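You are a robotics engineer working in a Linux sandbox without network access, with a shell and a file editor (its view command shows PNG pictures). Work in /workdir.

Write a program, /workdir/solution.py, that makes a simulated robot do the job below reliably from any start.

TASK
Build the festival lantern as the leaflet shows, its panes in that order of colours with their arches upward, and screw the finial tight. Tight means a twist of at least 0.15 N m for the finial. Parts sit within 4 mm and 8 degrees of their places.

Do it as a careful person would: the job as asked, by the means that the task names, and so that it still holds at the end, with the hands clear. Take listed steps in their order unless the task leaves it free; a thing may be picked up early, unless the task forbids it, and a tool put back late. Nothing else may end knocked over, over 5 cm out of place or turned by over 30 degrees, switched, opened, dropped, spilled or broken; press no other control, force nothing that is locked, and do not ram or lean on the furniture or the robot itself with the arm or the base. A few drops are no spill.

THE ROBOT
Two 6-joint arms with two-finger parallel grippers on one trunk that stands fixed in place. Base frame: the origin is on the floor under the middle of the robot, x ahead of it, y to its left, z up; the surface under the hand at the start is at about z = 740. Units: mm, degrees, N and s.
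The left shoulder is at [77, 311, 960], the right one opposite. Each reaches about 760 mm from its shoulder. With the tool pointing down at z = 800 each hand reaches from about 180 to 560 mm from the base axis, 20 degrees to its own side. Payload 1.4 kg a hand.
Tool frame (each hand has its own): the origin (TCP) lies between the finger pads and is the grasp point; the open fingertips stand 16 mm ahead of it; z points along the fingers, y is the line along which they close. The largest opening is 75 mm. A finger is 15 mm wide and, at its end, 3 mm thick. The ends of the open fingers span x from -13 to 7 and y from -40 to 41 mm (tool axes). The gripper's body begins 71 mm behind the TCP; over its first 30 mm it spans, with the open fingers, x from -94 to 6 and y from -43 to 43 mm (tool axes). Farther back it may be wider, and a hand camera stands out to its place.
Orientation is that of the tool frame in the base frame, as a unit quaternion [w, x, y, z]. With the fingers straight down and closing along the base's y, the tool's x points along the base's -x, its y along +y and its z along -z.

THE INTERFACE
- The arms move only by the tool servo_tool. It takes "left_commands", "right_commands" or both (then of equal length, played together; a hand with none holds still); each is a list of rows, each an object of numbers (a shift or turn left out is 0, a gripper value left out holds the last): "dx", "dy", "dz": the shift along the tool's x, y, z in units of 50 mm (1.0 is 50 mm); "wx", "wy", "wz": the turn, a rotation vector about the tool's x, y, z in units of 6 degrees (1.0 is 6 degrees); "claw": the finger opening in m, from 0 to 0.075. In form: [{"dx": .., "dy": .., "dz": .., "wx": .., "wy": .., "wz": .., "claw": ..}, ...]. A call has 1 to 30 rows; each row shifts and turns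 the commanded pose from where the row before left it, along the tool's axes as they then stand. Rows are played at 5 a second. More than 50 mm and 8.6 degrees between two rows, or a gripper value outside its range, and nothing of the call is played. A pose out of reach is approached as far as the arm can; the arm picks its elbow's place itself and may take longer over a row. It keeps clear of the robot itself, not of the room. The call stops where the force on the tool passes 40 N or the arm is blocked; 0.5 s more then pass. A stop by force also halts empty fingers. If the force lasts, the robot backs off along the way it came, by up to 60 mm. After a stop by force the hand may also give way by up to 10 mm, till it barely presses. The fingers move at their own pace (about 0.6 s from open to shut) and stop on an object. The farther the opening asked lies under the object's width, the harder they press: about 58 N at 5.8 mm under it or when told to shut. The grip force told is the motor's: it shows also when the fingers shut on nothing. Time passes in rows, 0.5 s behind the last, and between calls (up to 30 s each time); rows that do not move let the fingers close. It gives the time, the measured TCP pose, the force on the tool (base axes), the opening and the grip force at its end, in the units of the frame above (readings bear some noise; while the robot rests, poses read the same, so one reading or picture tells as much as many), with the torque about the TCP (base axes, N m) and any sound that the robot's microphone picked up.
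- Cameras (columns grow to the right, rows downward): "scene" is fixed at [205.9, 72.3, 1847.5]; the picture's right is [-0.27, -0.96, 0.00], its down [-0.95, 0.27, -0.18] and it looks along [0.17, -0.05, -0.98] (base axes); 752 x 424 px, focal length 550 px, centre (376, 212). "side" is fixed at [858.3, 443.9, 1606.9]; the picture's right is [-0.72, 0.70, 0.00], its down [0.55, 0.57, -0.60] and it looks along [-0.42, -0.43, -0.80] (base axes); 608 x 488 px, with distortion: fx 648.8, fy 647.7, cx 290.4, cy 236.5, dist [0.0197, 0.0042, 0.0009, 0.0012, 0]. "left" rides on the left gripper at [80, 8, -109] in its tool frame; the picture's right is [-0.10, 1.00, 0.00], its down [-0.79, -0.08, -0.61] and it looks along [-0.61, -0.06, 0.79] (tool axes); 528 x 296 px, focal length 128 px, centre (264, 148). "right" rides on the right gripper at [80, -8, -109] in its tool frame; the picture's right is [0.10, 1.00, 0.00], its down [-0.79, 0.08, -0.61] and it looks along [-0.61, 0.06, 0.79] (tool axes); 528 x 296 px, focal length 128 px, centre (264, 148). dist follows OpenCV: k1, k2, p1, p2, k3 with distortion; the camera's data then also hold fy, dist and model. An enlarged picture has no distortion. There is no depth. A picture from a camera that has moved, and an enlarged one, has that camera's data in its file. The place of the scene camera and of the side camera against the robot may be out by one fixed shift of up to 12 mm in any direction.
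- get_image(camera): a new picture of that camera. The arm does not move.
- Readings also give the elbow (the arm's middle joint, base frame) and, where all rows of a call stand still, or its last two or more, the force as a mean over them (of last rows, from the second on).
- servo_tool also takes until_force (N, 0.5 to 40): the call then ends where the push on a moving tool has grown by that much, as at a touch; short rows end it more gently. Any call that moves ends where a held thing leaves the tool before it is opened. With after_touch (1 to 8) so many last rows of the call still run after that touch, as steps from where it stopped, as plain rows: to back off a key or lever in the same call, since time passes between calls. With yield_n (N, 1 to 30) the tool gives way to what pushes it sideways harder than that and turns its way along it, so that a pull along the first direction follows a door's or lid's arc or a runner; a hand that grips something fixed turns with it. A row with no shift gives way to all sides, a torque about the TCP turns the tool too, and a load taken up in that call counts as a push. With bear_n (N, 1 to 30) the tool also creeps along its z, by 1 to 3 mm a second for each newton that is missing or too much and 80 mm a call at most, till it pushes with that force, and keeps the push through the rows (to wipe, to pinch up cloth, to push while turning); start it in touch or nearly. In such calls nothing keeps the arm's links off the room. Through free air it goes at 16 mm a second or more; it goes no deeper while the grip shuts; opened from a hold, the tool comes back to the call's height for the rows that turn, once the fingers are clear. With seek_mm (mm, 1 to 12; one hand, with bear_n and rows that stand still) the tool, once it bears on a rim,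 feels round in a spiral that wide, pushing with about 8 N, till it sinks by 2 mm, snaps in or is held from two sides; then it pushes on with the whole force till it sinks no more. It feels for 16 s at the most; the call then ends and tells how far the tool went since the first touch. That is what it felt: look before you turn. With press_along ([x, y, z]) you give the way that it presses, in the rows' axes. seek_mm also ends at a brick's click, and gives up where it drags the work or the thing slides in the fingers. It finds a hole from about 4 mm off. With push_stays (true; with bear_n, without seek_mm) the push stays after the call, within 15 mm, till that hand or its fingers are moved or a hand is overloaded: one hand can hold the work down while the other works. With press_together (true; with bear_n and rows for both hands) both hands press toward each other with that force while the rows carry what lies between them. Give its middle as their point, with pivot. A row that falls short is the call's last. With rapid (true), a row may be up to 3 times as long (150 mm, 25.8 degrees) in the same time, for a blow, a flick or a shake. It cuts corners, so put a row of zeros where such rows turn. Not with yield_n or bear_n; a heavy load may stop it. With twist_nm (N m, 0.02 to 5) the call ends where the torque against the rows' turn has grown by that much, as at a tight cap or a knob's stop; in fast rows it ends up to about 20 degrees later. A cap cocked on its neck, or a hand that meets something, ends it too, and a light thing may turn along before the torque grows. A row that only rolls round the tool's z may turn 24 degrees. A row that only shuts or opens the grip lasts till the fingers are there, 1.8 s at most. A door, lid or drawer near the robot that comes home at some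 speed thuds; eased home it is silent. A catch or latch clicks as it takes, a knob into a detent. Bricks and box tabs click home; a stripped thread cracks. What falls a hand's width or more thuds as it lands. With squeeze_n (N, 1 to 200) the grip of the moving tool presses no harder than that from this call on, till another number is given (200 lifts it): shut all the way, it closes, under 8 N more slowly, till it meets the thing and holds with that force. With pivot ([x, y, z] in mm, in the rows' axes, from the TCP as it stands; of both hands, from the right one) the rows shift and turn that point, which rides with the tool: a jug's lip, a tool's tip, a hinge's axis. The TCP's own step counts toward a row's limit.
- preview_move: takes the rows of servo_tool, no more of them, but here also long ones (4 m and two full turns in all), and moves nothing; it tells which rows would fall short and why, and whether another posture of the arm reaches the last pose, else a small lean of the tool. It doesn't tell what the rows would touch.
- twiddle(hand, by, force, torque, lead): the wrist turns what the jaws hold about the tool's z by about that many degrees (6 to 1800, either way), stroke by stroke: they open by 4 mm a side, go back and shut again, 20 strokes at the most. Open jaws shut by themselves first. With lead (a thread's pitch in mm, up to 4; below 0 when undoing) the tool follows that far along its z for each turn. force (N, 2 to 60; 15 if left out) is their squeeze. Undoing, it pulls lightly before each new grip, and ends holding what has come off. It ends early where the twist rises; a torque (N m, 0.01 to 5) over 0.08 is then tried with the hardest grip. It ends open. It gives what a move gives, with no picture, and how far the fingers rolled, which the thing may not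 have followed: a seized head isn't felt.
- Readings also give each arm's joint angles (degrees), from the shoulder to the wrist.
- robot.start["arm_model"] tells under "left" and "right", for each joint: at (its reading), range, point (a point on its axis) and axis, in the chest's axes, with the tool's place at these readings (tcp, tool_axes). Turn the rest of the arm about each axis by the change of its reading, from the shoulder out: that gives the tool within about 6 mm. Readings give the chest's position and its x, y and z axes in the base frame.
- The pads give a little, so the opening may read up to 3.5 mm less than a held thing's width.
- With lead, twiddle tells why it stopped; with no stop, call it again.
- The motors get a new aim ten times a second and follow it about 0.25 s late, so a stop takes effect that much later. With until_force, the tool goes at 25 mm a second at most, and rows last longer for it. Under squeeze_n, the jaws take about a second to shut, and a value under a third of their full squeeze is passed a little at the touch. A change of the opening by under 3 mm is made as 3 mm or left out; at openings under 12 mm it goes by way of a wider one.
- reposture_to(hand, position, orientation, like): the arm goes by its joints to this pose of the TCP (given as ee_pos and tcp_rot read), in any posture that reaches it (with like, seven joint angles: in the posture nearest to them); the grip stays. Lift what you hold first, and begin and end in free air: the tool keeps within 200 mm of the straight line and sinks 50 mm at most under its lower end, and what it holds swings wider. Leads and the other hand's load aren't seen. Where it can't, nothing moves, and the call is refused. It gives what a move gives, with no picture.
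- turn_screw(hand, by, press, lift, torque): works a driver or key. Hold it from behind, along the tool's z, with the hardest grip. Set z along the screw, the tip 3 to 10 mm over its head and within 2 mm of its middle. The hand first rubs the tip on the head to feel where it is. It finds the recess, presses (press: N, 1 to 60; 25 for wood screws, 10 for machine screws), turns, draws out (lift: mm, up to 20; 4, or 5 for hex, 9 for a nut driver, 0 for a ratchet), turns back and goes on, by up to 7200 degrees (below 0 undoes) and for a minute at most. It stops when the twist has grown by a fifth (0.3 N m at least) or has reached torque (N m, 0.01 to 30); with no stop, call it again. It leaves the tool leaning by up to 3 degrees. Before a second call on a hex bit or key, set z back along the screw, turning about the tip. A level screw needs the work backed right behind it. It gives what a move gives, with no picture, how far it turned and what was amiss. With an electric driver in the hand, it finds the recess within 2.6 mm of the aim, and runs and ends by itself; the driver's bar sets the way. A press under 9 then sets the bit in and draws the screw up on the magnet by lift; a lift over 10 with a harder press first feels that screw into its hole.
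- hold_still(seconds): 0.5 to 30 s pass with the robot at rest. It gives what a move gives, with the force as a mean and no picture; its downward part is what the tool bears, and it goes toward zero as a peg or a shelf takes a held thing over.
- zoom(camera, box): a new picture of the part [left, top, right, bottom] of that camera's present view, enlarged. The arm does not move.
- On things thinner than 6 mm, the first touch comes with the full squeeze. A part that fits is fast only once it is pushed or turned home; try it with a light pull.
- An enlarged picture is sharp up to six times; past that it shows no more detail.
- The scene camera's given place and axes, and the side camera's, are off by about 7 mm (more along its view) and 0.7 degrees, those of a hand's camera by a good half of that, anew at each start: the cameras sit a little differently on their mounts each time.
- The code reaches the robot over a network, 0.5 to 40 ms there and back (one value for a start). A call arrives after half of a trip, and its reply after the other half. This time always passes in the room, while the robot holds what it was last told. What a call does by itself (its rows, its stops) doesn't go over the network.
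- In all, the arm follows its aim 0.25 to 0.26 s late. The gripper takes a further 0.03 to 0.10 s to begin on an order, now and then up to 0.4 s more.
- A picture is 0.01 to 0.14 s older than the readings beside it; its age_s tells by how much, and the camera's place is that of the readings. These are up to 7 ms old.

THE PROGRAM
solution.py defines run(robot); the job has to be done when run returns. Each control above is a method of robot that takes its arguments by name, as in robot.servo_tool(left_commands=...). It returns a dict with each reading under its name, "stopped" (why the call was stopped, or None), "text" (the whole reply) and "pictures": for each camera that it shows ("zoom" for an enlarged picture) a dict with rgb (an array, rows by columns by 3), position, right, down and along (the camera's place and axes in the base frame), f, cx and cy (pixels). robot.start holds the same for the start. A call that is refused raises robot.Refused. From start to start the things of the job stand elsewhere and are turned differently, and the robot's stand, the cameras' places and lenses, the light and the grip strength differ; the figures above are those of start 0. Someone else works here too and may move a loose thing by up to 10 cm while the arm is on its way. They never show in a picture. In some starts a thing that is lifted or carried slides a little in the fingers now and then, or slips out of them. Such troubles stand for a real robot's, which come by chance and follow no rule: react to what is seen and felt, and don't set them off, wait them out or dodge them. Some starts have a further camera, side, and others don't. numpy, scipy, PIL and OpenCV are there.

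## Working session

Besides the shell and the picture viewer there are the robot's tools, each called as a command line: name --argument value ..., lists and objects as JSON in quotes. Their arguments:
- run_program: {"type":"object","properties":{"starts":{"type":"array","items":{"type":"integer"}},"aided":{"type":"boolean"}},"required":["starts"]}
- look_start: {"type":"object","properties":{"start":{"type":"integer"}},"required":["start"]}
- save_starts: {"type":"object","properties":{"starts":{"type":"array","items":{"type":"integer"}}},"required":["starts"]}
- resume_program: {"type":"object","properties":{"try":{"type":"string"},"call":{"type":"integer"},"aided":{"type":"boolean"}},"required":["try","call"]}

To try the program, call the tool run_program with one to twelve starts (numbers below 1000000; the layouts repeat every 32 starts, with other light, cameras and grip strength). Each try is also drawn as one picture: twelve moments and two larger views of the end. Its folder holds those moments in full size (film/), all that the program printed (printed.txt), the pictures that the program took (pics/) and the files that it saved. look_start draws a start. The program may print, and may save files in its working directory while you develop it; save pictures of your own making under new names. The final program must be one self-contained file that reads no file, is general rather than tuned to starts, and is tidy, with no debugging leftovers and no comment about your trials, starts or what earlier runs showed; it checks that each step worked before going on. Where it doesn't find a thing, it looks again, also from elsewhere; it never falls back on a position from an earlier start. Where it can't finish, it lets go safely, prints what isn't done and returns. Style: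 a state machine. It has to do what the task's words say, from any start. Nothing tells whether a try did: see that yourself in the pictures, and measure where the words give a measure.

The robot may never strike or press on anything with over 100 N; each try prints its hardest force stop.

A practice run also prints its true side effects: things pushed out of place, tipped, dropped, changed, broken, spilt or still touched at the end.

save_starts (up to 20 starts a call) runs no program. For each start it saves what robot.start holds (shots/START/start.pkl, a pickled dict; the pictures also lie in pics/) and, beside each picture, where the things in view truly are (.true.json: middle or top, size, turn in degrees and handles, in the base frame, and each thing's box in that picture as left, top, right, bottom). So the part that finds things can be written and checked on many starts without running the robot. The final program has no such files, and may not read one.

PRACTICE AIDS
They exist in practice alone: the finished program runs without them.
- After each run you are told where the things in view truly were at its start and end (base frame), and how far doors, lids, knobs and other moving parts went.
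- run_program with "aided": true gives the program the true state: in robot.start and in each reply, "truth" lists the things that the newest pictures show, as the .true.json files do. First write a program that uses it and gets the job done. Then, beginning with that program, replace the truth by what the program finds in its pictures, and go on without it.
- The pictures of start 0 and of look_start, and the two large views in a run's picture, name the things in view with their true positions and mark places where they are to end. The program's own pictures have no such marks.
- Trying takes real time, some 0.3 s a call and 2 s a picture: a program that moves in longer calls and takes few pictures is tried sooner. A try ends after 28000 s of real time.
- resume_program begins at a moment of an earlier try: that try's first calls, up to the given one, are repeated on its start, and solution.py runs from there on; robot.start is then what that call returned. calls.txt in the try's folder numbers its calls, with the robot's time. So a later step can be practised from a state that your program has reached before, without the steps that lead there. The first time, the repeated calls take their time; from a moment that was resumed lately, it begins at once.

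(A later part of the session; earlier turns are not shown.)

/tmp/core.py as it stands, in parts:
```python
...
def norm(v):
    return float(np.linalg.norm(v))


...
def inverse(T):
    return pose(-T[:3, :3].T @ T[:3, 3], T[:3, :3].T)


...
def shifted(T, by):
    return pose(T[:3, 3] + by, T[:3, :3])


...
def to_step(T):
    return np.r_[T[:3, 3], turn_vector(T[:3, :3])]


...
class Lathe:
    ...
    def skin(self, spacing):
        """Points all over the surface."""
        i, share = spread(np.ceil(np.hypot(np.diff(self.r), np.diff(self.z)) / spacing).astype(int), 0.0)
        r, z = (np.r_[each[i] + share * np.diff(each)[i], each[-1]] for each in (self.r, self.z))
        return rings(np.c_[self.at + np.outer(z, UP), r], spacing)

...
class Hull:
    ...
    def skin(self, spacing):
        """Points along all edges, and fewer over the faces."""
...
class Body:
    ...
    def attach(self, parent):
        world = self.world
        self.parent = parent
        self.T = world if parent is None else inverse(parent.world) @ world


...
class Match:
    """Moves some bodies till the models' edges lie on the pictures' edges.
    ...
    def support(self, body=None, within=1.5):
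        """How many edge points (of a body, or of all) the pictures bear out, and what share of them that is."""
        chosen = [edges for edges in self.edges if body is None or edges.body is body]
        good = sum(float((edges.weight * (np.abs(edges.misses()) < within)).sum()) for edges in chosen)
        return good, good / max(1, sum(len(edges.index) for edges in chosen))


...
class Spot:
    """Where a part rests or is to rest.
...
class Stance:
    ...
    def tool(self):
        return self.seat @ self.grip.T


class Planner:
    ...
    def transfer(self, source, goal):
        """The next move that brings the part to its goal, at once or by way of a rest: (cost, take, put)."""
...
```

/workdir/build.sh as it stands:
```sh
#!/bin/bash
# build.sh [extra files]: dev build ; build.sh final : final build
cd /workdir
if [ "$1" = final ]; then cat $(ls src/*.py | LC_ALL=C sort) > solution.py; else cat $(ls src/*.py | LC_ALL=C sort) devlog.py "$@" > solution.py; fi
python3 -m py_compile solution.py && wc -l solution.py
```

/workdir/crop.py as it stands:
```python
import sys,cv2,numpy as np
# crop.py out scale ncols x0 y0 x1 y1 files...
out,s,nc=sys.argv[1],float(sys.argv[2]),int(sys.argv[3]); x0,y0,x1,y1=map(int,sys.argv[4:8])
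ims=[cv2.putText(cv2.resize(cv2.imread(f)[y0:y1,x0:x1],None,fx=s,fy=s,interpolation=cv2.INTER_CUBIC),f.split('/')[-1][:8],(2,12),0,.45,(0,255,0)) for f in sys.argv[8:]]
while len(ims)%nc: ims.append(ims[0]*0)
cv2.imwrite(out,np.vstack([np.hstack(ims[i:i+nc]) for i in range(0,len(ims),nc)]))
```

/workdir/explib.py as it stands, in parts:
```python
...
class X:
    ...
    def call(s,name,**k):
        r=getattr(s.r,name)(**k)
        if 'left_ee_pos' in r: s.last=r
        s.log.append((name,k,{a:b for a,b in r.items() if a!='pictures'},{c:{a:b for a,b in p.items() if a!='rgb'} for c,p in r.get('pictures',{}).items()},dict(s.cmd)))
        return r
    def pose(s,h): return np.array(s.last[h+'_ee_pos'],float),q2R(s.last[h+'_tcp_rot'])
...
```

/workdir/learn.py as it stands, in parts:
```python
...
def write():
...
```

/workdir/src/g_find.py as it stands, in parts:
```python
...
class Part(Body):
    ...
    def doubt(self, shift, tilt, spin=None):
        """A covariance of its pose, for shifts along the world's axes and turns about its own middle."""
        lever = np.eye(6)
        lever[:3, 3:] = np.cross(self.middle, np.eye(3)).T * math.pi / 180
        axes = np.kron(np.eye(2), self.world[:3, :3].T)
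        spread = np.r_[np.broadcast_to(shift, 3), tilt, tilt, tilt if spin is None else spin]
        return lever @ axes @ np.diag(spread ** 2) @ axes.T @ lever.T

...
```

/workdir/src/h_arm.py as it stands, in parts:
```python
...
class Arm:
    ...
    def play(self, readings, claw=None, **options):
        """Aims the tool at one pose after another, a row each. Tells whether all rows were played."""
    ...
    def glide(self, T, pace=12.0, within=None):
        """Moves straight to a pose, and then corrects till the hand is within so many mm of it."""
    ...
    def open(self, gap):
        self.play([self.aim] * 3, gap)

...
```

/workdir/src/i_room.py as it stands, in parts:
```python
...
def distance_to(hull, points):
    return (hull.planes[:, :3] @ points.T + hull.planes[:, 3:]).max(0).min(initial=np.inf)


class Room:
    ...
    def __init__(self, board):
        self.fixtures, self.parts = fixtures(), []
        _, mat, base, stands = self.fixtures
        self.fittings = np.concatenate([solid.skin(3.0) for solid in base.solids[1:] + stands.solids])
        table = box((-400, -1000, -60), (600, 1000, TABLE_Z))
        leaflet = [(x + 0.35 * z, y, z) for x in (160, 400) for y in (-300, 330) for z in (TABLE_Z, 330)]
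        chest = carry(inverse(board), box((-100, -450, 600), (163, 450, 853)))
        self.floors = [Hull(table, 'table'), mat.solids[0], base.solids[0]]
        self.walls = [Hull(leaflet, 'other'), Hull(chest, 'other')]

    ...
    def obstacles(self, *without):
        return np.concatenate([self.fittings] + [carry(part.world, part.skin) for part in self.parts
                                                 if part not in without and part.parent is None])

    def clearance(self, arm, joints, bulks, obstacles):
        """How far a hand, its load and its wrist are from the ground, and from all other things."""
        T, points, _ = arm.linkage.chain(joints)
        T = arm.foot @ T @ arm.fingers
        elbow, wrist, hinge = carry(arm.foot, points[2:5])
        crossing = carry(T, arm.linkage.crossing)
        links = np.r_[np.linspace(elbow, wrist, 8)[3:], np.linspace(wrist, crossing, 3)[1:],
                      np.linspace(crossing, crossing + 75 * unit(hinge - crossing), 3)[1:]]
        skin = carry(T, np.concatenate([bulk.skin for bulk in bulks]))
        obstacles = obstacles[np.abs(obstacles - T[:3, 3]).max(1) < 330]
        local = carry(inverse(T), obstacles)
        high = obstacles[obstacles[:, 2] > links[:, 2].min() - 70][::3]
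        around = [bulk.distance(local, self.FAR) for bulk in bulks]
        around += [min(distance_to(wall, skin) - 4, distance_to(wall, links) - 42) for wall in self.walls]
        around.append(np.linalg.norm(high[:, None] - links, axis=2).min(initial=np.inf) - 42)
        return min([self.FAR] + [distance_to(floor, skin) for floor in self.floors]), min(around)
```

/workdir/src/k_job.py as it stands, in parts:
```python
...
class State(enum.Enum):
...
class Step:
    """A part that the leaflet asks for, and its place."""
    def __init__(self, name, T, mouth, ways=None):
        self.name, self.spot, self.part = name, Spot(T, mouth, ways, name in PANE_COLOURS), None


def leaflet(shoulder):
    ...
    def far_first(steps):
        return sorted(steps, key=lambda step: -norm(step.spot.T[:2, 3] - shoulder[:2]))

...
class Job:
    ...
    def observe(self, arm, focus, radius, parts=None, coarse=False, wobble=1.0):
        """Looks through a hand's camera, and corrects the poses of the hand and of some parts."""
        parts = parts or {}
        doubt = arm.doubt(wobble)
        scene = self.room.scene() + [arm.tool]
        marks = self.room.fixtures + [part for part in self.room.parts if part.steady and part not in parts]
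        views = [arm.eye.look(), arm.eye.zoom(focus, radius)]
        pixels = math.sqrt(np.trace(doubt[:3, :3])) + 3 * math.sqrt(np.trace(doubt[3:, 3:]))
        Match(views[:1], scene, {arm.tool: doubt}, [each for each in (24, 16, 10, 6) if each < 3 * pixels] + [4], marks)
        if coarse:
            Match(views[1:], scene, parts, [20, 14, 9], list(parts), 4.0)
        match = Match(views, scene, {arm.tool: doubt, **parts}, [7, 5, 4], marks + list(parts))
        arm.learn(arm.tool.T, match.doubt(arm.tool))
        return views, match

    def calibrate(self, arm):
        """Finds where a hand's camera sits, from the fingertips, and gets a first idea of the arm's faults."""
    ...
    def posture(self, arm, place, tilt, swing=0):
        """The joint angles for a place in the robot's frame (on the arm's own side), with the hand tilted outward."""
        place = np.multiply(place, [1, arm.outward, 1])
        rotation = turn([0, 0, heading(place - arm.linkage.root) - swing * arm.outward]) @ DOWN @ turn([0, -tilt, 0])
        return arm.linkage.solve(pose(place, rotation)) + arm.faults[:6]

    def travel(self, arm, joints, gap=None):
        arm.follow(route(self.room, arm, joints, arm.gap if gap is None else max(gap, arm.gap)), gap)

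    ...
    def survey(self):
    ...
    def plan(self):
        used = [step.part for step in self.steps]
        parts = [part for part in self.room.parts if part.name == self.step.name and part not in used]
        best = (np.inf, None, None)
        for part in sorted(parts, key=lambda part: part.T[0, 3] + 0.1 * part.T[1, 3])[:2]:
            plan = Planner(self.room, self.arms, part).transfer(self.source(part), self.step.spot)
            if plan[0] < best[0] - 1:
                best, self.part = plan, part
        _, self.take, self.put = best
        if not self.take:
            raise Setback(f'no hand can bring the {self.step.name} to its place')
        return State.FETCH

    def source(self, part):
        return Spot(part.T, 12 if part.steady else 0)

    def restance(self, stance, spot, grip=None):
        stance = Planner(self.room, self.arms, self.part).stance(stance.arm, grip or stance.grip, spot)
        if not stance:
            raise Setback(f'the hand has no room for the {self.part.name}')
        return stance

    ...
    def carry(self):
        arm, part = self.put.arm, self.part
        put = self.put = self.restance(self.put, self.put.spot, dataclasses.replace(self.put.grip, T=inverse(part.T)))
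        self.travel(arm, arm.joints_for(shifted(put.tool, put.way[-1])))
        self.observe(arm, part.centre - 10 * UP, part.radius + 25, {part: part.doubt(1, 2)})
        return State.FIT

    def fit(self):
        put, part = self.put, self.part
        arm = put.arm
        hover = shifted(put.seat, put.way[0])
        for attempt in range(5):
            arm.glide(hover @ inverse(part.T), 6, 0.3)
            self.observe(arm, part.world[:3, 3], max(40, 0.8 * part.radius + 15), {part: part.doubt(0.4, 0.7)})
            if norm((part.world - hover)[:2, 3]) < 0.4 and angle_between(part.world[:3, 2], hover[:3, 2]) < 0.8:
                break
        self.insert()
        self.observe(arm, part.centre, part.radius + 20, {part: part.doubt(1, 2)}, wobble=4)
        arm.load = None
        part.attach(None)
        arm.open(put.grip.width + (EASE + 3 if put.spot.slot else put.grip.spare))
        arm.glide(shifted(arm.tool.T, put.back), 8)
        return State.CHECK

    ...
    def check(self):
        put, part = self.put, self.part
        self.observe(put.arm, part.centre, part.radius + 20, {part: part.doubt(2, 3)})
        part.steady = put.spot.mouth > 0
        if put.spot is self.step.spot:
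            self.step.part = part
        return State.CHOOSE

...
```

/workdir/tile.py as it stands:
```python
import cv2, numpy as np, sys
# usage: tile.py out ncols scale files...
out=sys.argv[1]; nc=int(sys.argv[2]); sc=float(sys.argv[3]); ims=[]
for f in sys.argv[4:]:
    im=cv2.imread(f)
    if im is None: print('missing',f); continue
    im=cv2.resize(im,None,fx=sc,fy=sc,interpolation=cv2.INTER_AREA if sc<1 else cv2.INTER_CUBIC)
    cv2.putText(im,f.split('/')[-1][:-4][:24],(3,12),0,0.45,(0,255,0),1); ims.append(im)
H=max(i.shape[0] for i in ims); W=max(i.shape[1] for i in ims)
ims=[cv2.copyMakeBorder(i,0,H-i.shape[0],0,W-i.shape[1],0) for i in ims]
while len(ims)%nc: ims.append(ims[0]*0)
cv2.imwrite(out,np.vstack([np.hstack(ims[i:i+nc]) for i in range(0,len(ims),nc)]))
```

View /workdir/v/a.png

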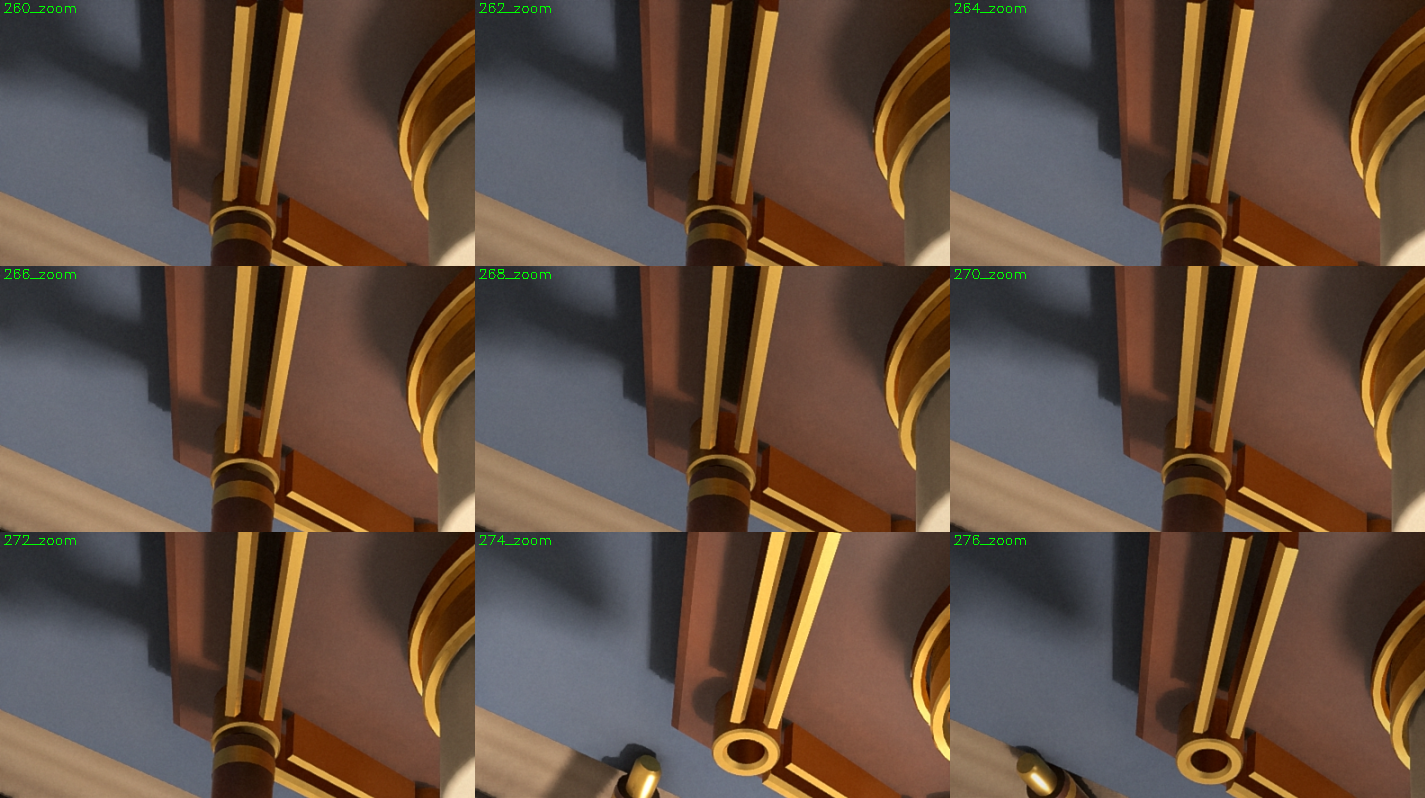

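```bash
cd /workdir && cat > r0.py <<'EOF'
def run(robot):
    x=X(robot); h='right'
    def z(): x.call('zoom',camera='right',box=[194,30,334,108.5])
    def s(rows,**k):
        r=x.call('servo_tool',right_commands=rows,**k); print(r['time_s'],r['right_ee_pos'],r['right_ft_force'],r['right_torque'],r['right_finger_gap'],[l for l in r['text'].split('\n') if not l.startswith(('left','right','chest','time'))]); z()
    def mv(mm):
        d=x.pose(h)[1].T@np.array(mm,float); return dict(zip(('dx','dy','dz'),map(float,d/50)))
    def tw(a):
        d=x.pose(h)[1].T@np.array([0,0,a],float); return dict(zip(('wx','wy','wz'),map(float,d/6)))
    Z={'dx':0}
EOF
cat explib.py r0.py > solution.py && cat >> solution.py <<'EOF'
    for i in range(3): s([mv([0,0,2]),Z])
    s([{'claw':0.030}])
    s([Z]*3)
    s([Z]*10)
EOF
```

```text
(no output)
```

resume_program --try "007_start0" --call 230

```text
start 0: the program ran to its end; ended at 215 s after 12 calls; force stops 0; side effects: none; picture: runs/011_start0/film.png
truly, at the start (base frame, mm): lantern pillar middle [365.0, 115.0, 802.0], turned -90.0 degrees; lantern pane middle [365.0, 242.0, 792.0], turned -90.0 degrees; lantern pillar middle [440.0, 115.0, 802.0], turned -90.0 degrees; lantern pane middle [440.0, 322.0, 792.0], turned -90.0 degrees; lantern pillar middle [515.0, 115.0, 802.0], turned -90.0 degrees; lantern pane middle [440.0, 242.0, 792.0], turned -90.0 degrees; lantern pillar middle [365.0, 170.0, 802.0], turned -90.0 degrees; lantern pane middle [515.0, 322.0, 792.0], turned -90.0 degrees; lantern pillar middle [440.0, 170.0, 802.0], turned -90.0 degrees; lantern pane middle [515.0, 242.0, 792.0], turned -90.0 degrees; lantern pillar middle [515.0, 170.0, 802.0], turned -90.0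 degrees; lantern pane middle [365.0, 322.0, 792.0], turned -90.0 degrees; candle holder middle [579.0, 41.0, 757.0], turned 87.0 degrees; battery candle middle [244.0, -191.0, 766.0], turned -164.0 degrees; roof ring middle [480.0, -230.0, 755.0], turned -90.0 degrees; lantern dome middle [413.0, -434.0, 794.0], turned 62.0 degrees
truly, at the end (base frame, mm): lantern pillar middle [641.0, -25.0, 747.0], turned 176.0 degrees; lantern pane middle [365.0, 242.0, 792.0], turned -90.0 degrees; lantern pillar middle [440.0, 115.0, 802.0], turned -90.0 degrees; lantern pane middle [440.0, 322.0, 792.0], turned -90.0 degrees; lantern pillar middle [515.0, 115.0, 802.0], turned -90.0 degrees; lantern pane middle [440.0, 242.0, 792.0], turned -90.0 degrees; lantern pillar middle [365.0, 170.0, 802.0], turned -90.0 degrees; lantern pane middle [515.0, 322.0, 792.0], turned -90.0 degrees; lantern pillar middle [440.0, 170.0, 802.0], turned -90.0 degrees; lantern pane middle [515.0, 242.0, 792.0], turned -90.0 degrees; lantern pillar middle [515.0, 170.0, 802.0], turned -90.0 degrees; lantern pane middle [365.0, 322.0, 792.0], turned -90.0 degrees; candle holder middle [464.0, -32.0, 773.0], turned 48.0 degrees; battery candle middle [464.0, -32.0, 799.0], turned -126.0 degrees; roof ring middle [480.0, -230.0, 755.0], turned -90.0 degrees; lantern dome middle [413.0, -434.0, 794.0], turned 62.0 degrees
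208.3 [522.7, -58.7, 848.9] [-0.2, 0.0, -0.3] [0.0, -0.02, 0.02] 14.0 []
209.2 [523.0, -59.7, 850.7] [0.7, 0.3, -0.2] [-0.02, -0.03, 0.02] 14.0 []
210.1 [523.2, -59.7, 852.1] [0.2, 0.1, -0.3] [0.0, 0.01, -0.04] 14.0 []
211.1 [523.2, -60.0, 852.3] [0.5, 0.4, -0.6] [0.02, 0.02, 0.02] 30.0 []
212.2 [523.3, -60.0, 852.4] [0.1, -0.4, 0.8] [0.01, -0.03, -0.03] 30.0 []
214.7 [523.3, -60.0, 852.4] [0.4, 0.0, 0.4] [-0.03, 0.01, -0.03] 30.0 []
```

```bash
cd /workdir && python3 tile.py v/a.png 3 0.9 $(ls runs/011_start0/pics/*zoom.png | tail -6)
```

```text
(no output)
```

View /workdir/v/a.png

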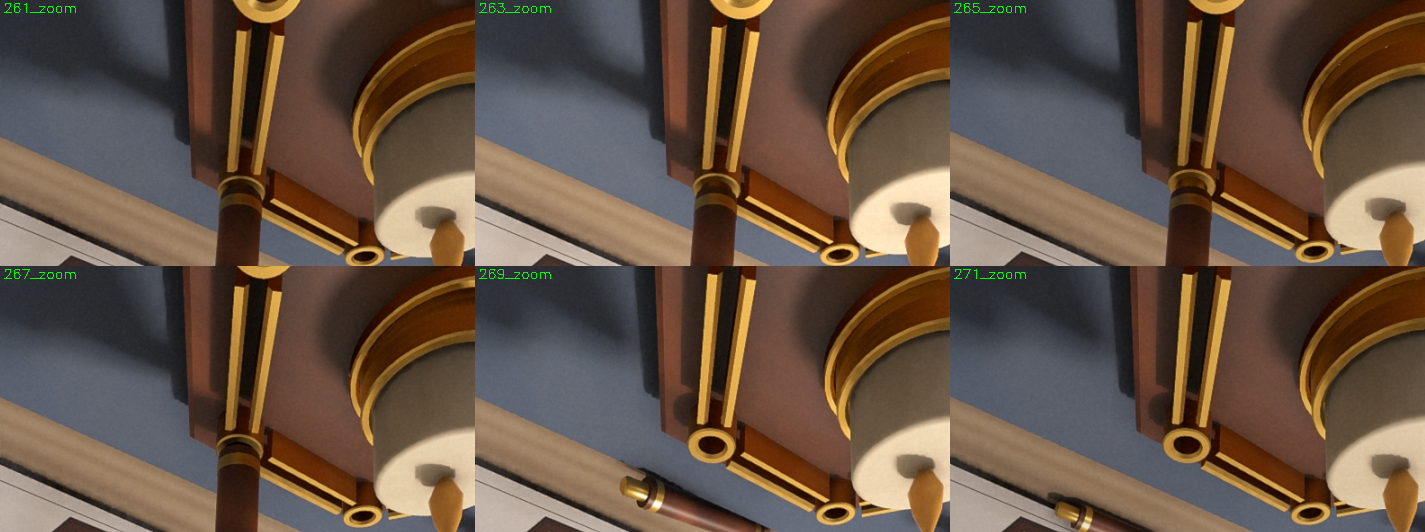

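```bash
cd /workdir && cat explib.py r0.py > solution.py && cat >> solution.py <<'EOF'
    import time
    for i in range(3): s([mv([0,0,2]),Z])
    s([{'claw':0.030}])
    ts=[]
    for i in range(23):
        r=x.call('zoom',camera='right',box=[164,40,364,152]); ts.append(r['time_s']); time.sleep(0.02)
    print(ts)
EOF
```

```text
(no output)
```

resume_program --try "007_start0" --call 230

```text
start 0: the program crashed; ended at 211 s after 9 calls; force stops 0; side effects: none; picture: runs/012_start0/film.png
truly, at the start (base frame, mm): lantern pillar middle [365.0, 115.0, 802.0], turned -90.0 degrees; lantern pane middle [365.0, 242.0, 792.0], turned -90.0 degrees; lantern pillar middle [440.0, 115.0, 802.0], turned -90.0 degrees; lantern pane middle [440.0, 322.0, 792.0], turned -90.0 degrees; lantern pillar middle [515.0, 115.0, 802.0], turned -90.0 degrees; lantern pane middle [440.0, 242.0, 792.0], turned -90.0 degrees; lantern pillar middle [365.0, 170.0, 802.0], turned -90.0 degrees; lantern pane middle [515.0, 322.0, 792.0], turned -90.0 degrees; lantern pillar middle [440.0, 170.0, 802.0], turned -90.0 degrees; lantern pane middle [515.0, 242.0, 792.0], turned -90.0 degrees; lantern pillar middle [515.0, 170.0, 802.0], turned -90.0 degrees; lantern pane middle [365.0, 322.0, 792.0], turned -90.0 degrees; candle holder middle [579.0, 41.0, 757.0], turned 87.0 degrees; battery candle middle [244.0, -191.0, 766.0], turned -164.0 degrees; roof ring middle [480.0, -230.0, 755.0], turned -90.0 degrees; lantern dome middle [413.0, -434.0, 794.0], turned 62.0 degrees
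truly, at the end (base frame, mm): lantern pillar middle [434.0, -120.0, 756.0], turned 75.0 degrees; lantern pane middle [365.0, 242.0, 792.0], turned -90.0 degrees; lantern pillar middle [440.0, 115.0, 802.0], turned -90.0 degrees; lantern pane middle [440.0, 322.0, 792.0], turned -90.0 degrees; lantern pillar middle [515.0, 115.0, 802.0], turned -90.0 degrees; lantern pane middle [440.0, 242.0, 792.0], turned -90.0 degrees; lantern pillar middle [365.0, 170.0, 802.0], turned -90.0 degrees; lantern pane middle [515.0, 322.0, 792.0], turned -90.0 degrees; lantern pillar middle [440.0, 170.0, 802.0], turned -90.0 degrees; lantern pane middle [515.0, 242.0, 792.0], turned -90.0 degrees; lantern pillar middle [515.0, 170.0, 802.0], turned -90.0 degrees; lantern pane middle [365.0, 322.0, 792.0], turned -90.0 degrees; candle holder middle [466.0, -33.0, 773.0], turned 52.0 degrees; battery candle middle [467.0, -33.0, 799.0], turned -126.0 degrees; roof ring middle [480.0, -230.0, 755.0], turned -90.0 degrees; lantern dome middle [413.0, -434.0, 794.0], turned 62.0 degrees
208.3 [522.8, -58.7, 849.0] [-0.2, 0.0, -0.3] [0.0, -0.02, 0.02] 14.0 []
209.2 [522.8, -59.3, 849.9] [-0.2, -0.2, -0.1] [-0.02, -0.02, 0.02] 14.0 []
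210.1 [523.1, -59.4, 852.0] [0.0, 0.2, 0.7] [0.04, 0.02, 0.04] 14.0 []
211.1 [523.2, -59.3, 853.4] [0.8, 1.3, 0.4] [0.01, 0.02, 0.02] 30.0 ['heard: thud']
Traceback (most recent call last):
  File "solution.py", line 105, in run
    r=x.call('zoom',camera='right',box=[164,40,364,152]); ts.append(r['time_s']); time.sleep(0.02)
                                                                    ~^^^^^^^^^^
KeyError: 'time_s'
```

```bash
cd /workdir && python3 crop.py v/a.png 1.1 8 170 0 340 296 $(ls runs/012_start0/pics/*zoom.png | tail -23)
```

```text
(no output)
```

View /workdir/v/a.png

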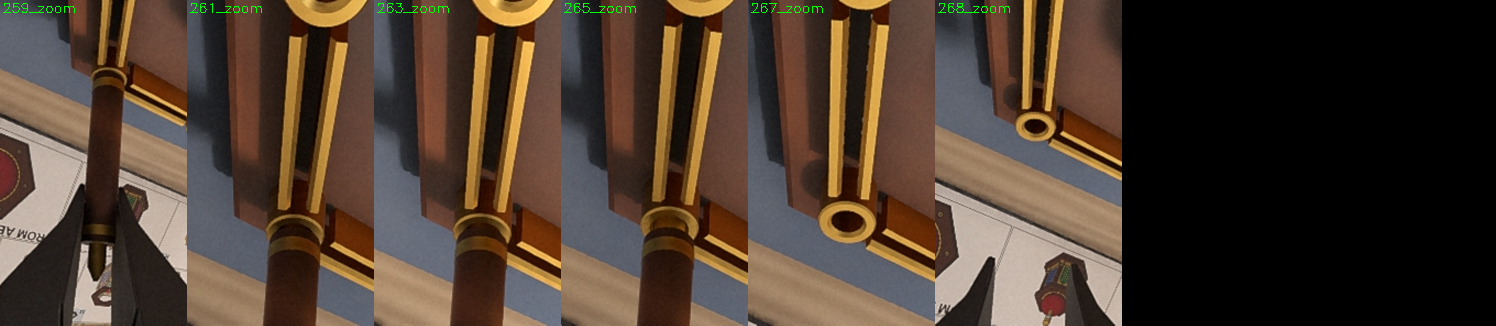

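```bash
cd /workdir && python3 tile.py v/b.png 8 0.36 $(ls runs/004_start0/pics/*zoom.png | head -40); ls runs/003* runs/002* | head -30
```

```text
runs/002_start0:
calls.txt
film
film.png
pics
printed.txt
solution.py

runs/003_start0:
calls.txt
film
film.png
log.pkl
pics
printed.txt
solution.py
```

View /workdir/v/b.png

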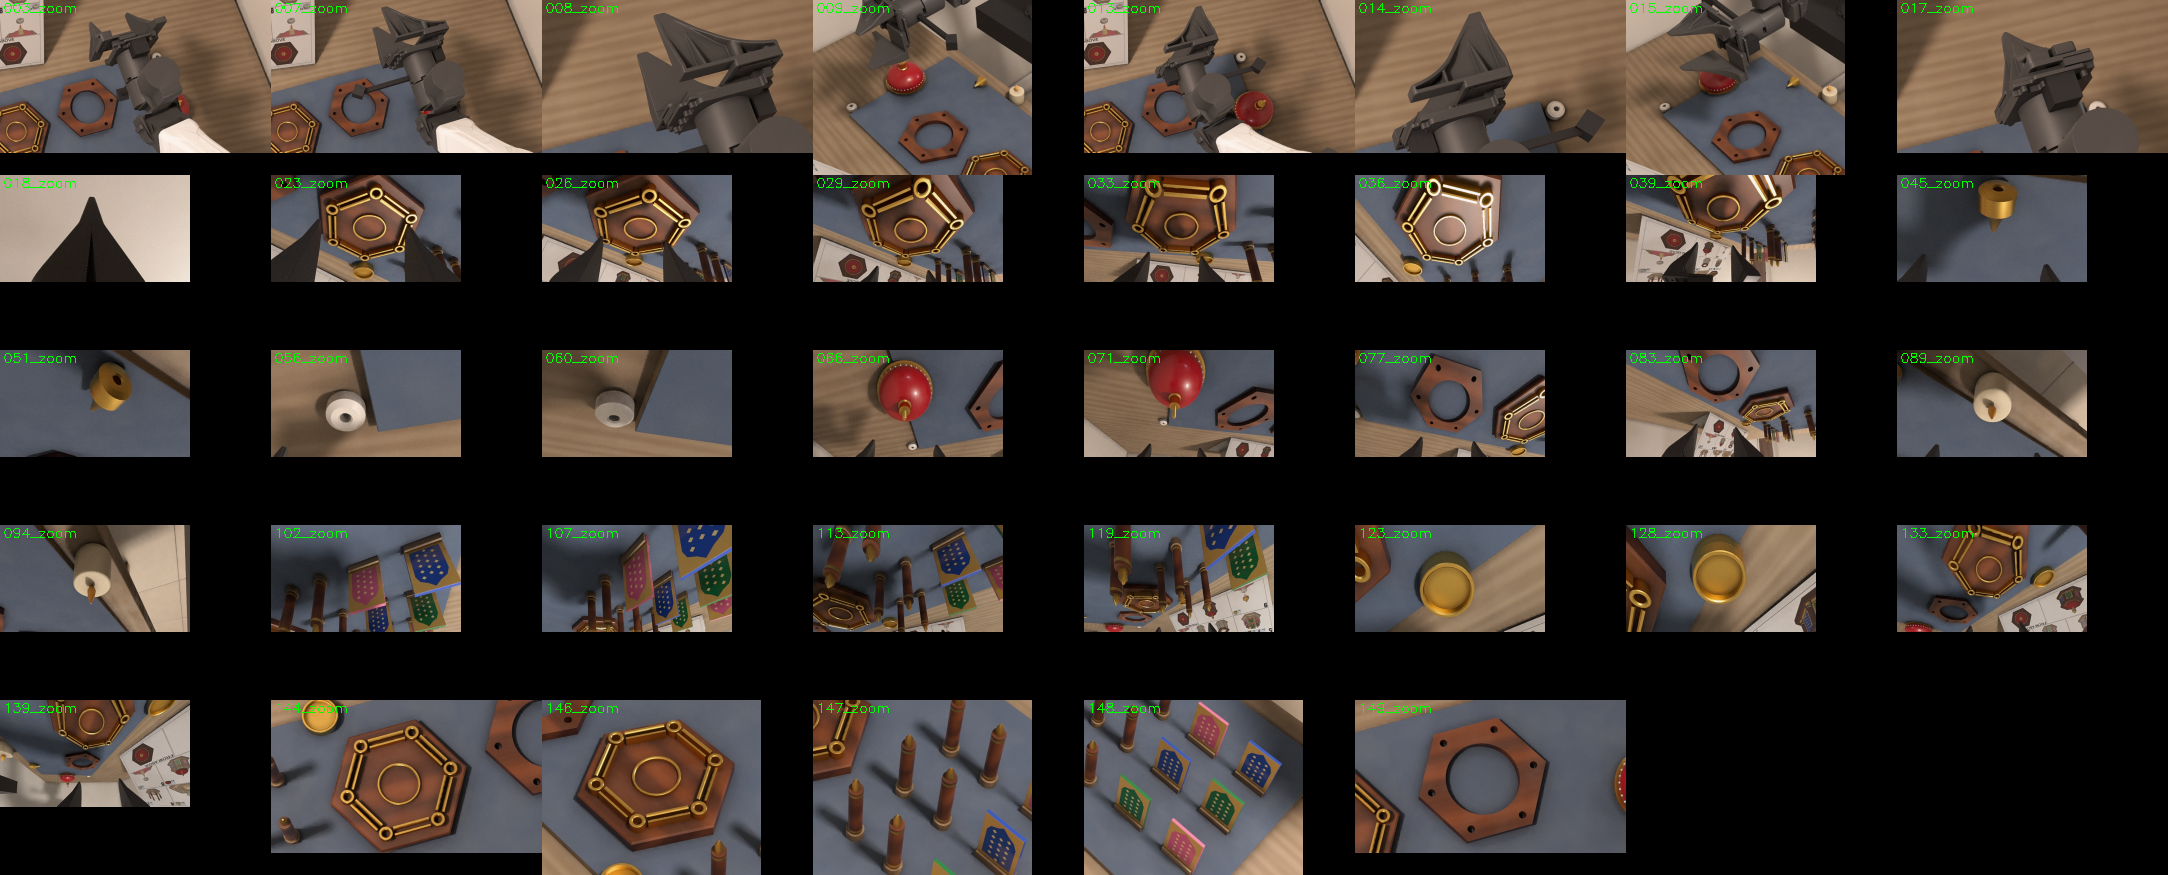

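```bash
cd /workdir && ls runs/002_start0/pics runs/003_start0/pics | grep png | tr '\n' ' '; python3 tile.py v/b.png 4 0.6 $(ls runs/003_start0/pics/*zoom.png | head -12)
```

```text
000_left.png 000_right.png 000_scene.png 000_side.png 001_zoom.png 002_zoom.png 003_zoom.png 004_zoom.png 005_zoom.png 006_zoom.png 007_zoom.png 008_zoom.png 009_zoom.png 010_zoom.png 011_zoom.png 000_left.png 000_right.png 000_scene.png 000_side.png 040_right.png 041_zoom.png 042_zoom.png 045_right.png 046_zoom.png 048_right.png 050_right.png 052_right.png 053_zoom.png 054_zoom.png 055_zoom.png 059_right.png 060_zoom.png 061_side.png 062_zoom.png 064_left.png 066_left.png 067_zoom.png 068_zoom.png 
```

View /workdir/v/b.png

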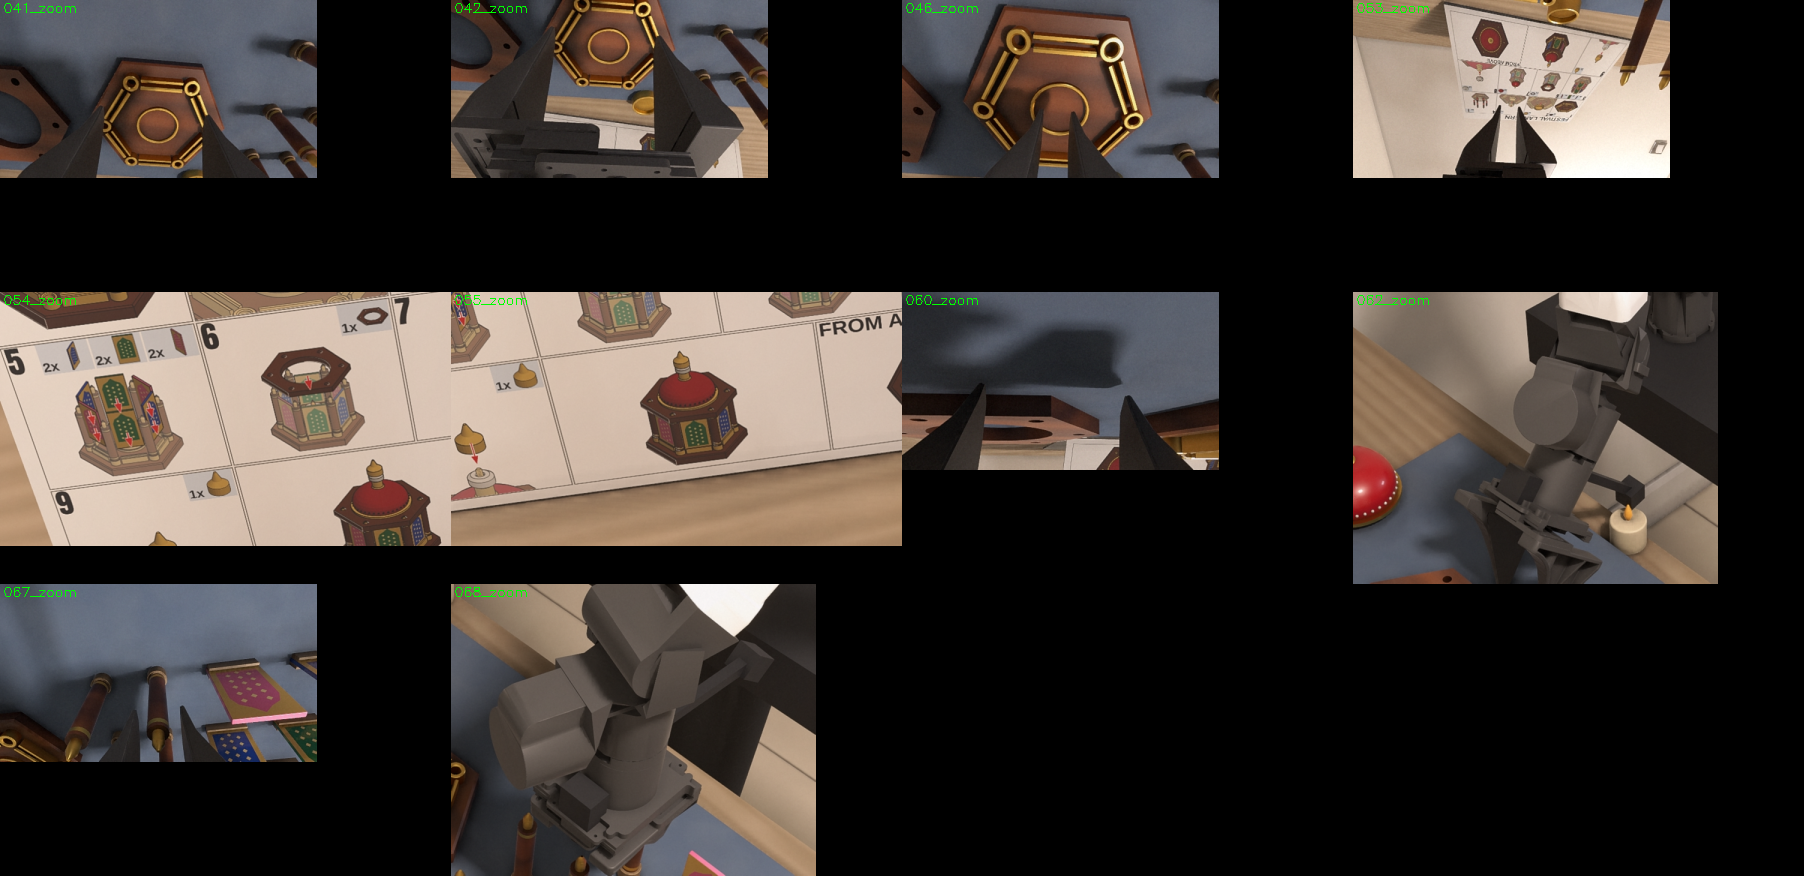

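```bash
cd /workdir
python3 - <<'EOF'
p='/workdir/src/i_room.py'; s=open(p).read()
s=s.replace('''        _, mat, base, stands = self.fixtures
        self.fittings = np.concatenate([solid.skin(3.0) for solid in base.solids[1:] + stands.solids])
''','''        _, mat, self.base, stands = self.fixtures
        self.fittings, self.stands = (np.concatenate([solid.skin(3.0) for solid in solids])
                                      for solids in (self.base.solids[1:], stands.solids))
''')
s=s.replace("mat.solids[0], base.solids[0]]","mat.solids[0]]")
s=s.replace('''        return np.concatenate([self.fittings] + [carry(part.world, part.skin) for part in self.parts
                                                 if part not in without and part.parent is None])''','''        parts = [part for part in self.parts if part not in without and part.parent in (None, self.base)]
        return np.concatenate([self.stands, carry(self.base.T, self.fittings)] + [carry(part.world, part.skin) for part in parts])''')
s=s.replace('''        return min([self.FAR] + [distance_to(floor, skin) for floor in self.floors]), min(around)''','''        below = [distance_to(floor, skin) for floor in self.floors]
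        below.append(distance_to(self.base.solids[0], carry(inverse(self.base.T), skin)))
        return min(self.FAR, *below), min(around)''')
open(p,'w').write(s)
p='/workdir/src/k_job.py'; s=open(p).read()
s=s.replace('''        match = Match(views, scene, {arm.tool: doubt, **parts}, [7, 5, 4], marks + list(parts))''','''        base = self.room.base
        check = Match(views[:1], scene, {base: [1, 1, 0.01, 0.01, 0.01, 1]}, [4], [base])
        if check.support()[1] < 0.6:
            Match(views[:1], scene, {base: [15, 15, 0.01, 0.01, 0.01, 8]}, [24, 16, 10, 6, 4], [base])
        match = Match(views, scene, {arm.tool: doubt, base: [0.5, 0.5, 0.01, 0.01, 0.01, 0.3], **parts}, [7, 5, 4], marks + list(parts))''')
s=s.replace('''        self.name, self.spot, self.part = name, Spot(T, mouth, ways, name in PANE_COLOURS), None
''','''        self.name, self.T, self.mouth, self.ways, self.part = name, T, mouth, ways, None

    def spot(self, base):
        return Spot(base.T @ self.T, self.mouth, self.ways, self.name in PANE_COLOURS)
''')
s=s.replace("step.spot.T[:2, 3]","step.T[:2, 3]")
s=s.replace("transfer(self.source(part), self.step.spot)","transfer(self.source(part), goal)")
s=s.replace("        best = (np.inf, None, None)\n","        best, goal = (np.inf, None, None), self.step.spot(self.room.base)\n")
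s=s.replace("        return State.FETCH\n","        self.last_leg = self.put.spot is goal\n        return State.FETCH\n")
s=s.replace("        if put.spot is self.step.spot:\n            self.step.part = part","        if self.last_leg:\n            self.step.part = part\n            part.attach(self.room.base)")
s=s.replace("self.restance(self.put, self.put.spot, data","self.restance(self.put, self.step.spot(self.room.base) if self.last_leg else self.put.spot, data")
s=s.replace('''        hover = shifted(put.seat, put.way[0])
        for attempt in range(5):
            arm.glide(hover @ inverse(part.T), 6, 0.3)
''','''        seat = inverse(self.room.base.T) @ put.seat
        for attempt in range(4):
            hover = shifted(self.room.base.T @ seat, put.way[0])
            arm.glide(hover @ inverse(part.T), 6)
''')
s=s.replace("< 0.4 and angle","< 1.0 and angle")
s=s.replace("part.T, 12 if part.steady","part.world, 12 if part.steady")
open(p,'w').write(s)
EOF
cat > x1.py <<'EOF'
def fine(job):
    arm=job.arms[0]; job.calibrate(arm)
    job.travel(arm,job.posture(arm,(job.O[0]-5,job.O[1]+10,749+100),35),14); rng=np.random.default_rng(0); D=[]; cum=np.zeros(3)
    def rec(step,n):
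        T=arm.tool.T; job.observe(arm,np.array([0,0,20.]),60,wobble=10); D.append((step,n,cum.copy(),arm.foot@arm.read,arm.tool.T.copy(),_N[1]))
    rec(cum*0,0); R=arm.read[:3,:3]
    for ax in (1,0,2):
        for s in [0,0,.5,.5,.5,.5,.5,.5,0,-.5,-.5,-.5,-.5,-.5,-.5,0,2,0,-2,0,5,0,-5,0]:
            d=np.eye(3)[ax]*s; cum+=d; arm.play([shifted(arm.aim,d)]*1); rec(d,1)
    _pickle.dump(D,open('fine.pkl','wb'))
def experiment(job):
    job.survey(); key=tuple(job.O[:2].round().astype(int)); P=job.steps[2:8]
    if key==(415,-30): return fine(job)
    k={(465,-30):0,(465,20):1,(465,-80):2,(515,20):3,(515,-80):4}[key]
    job.steps=(P[k:]+P[:k])[:3]
    if k==1: job.steps=[Step('pillar',PILLAR_STANDS[0],12)]+job.steps[:2]
    state=State.CHOOSE
    while state is not State.END:
        was=state; state=getattr(job,state.name.lower())()
        if was is State.CHECK:
            job.robot.hold_still(seconds=5); job.observe(job.put.arm,job.part.centre,70,{job.part:job.part.doubt(1,2)})
            t=_TRUTH[0]; t=t['things'] if isinstance(t,dict) else t; c=job.part.centre+job.O
            d=min(norm(x['centre']-c) for x in t if 'pillar' in x['name']); print(job.step.T[:2,3].round(),'off',round(d),'base',to_step(job.room.base.T)[[0,1,5]].round(1))
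            if d>8: job.room.parts.remove(job.part)
EOF
./build.sh x1.py
```

```text
1690 solution.py
```

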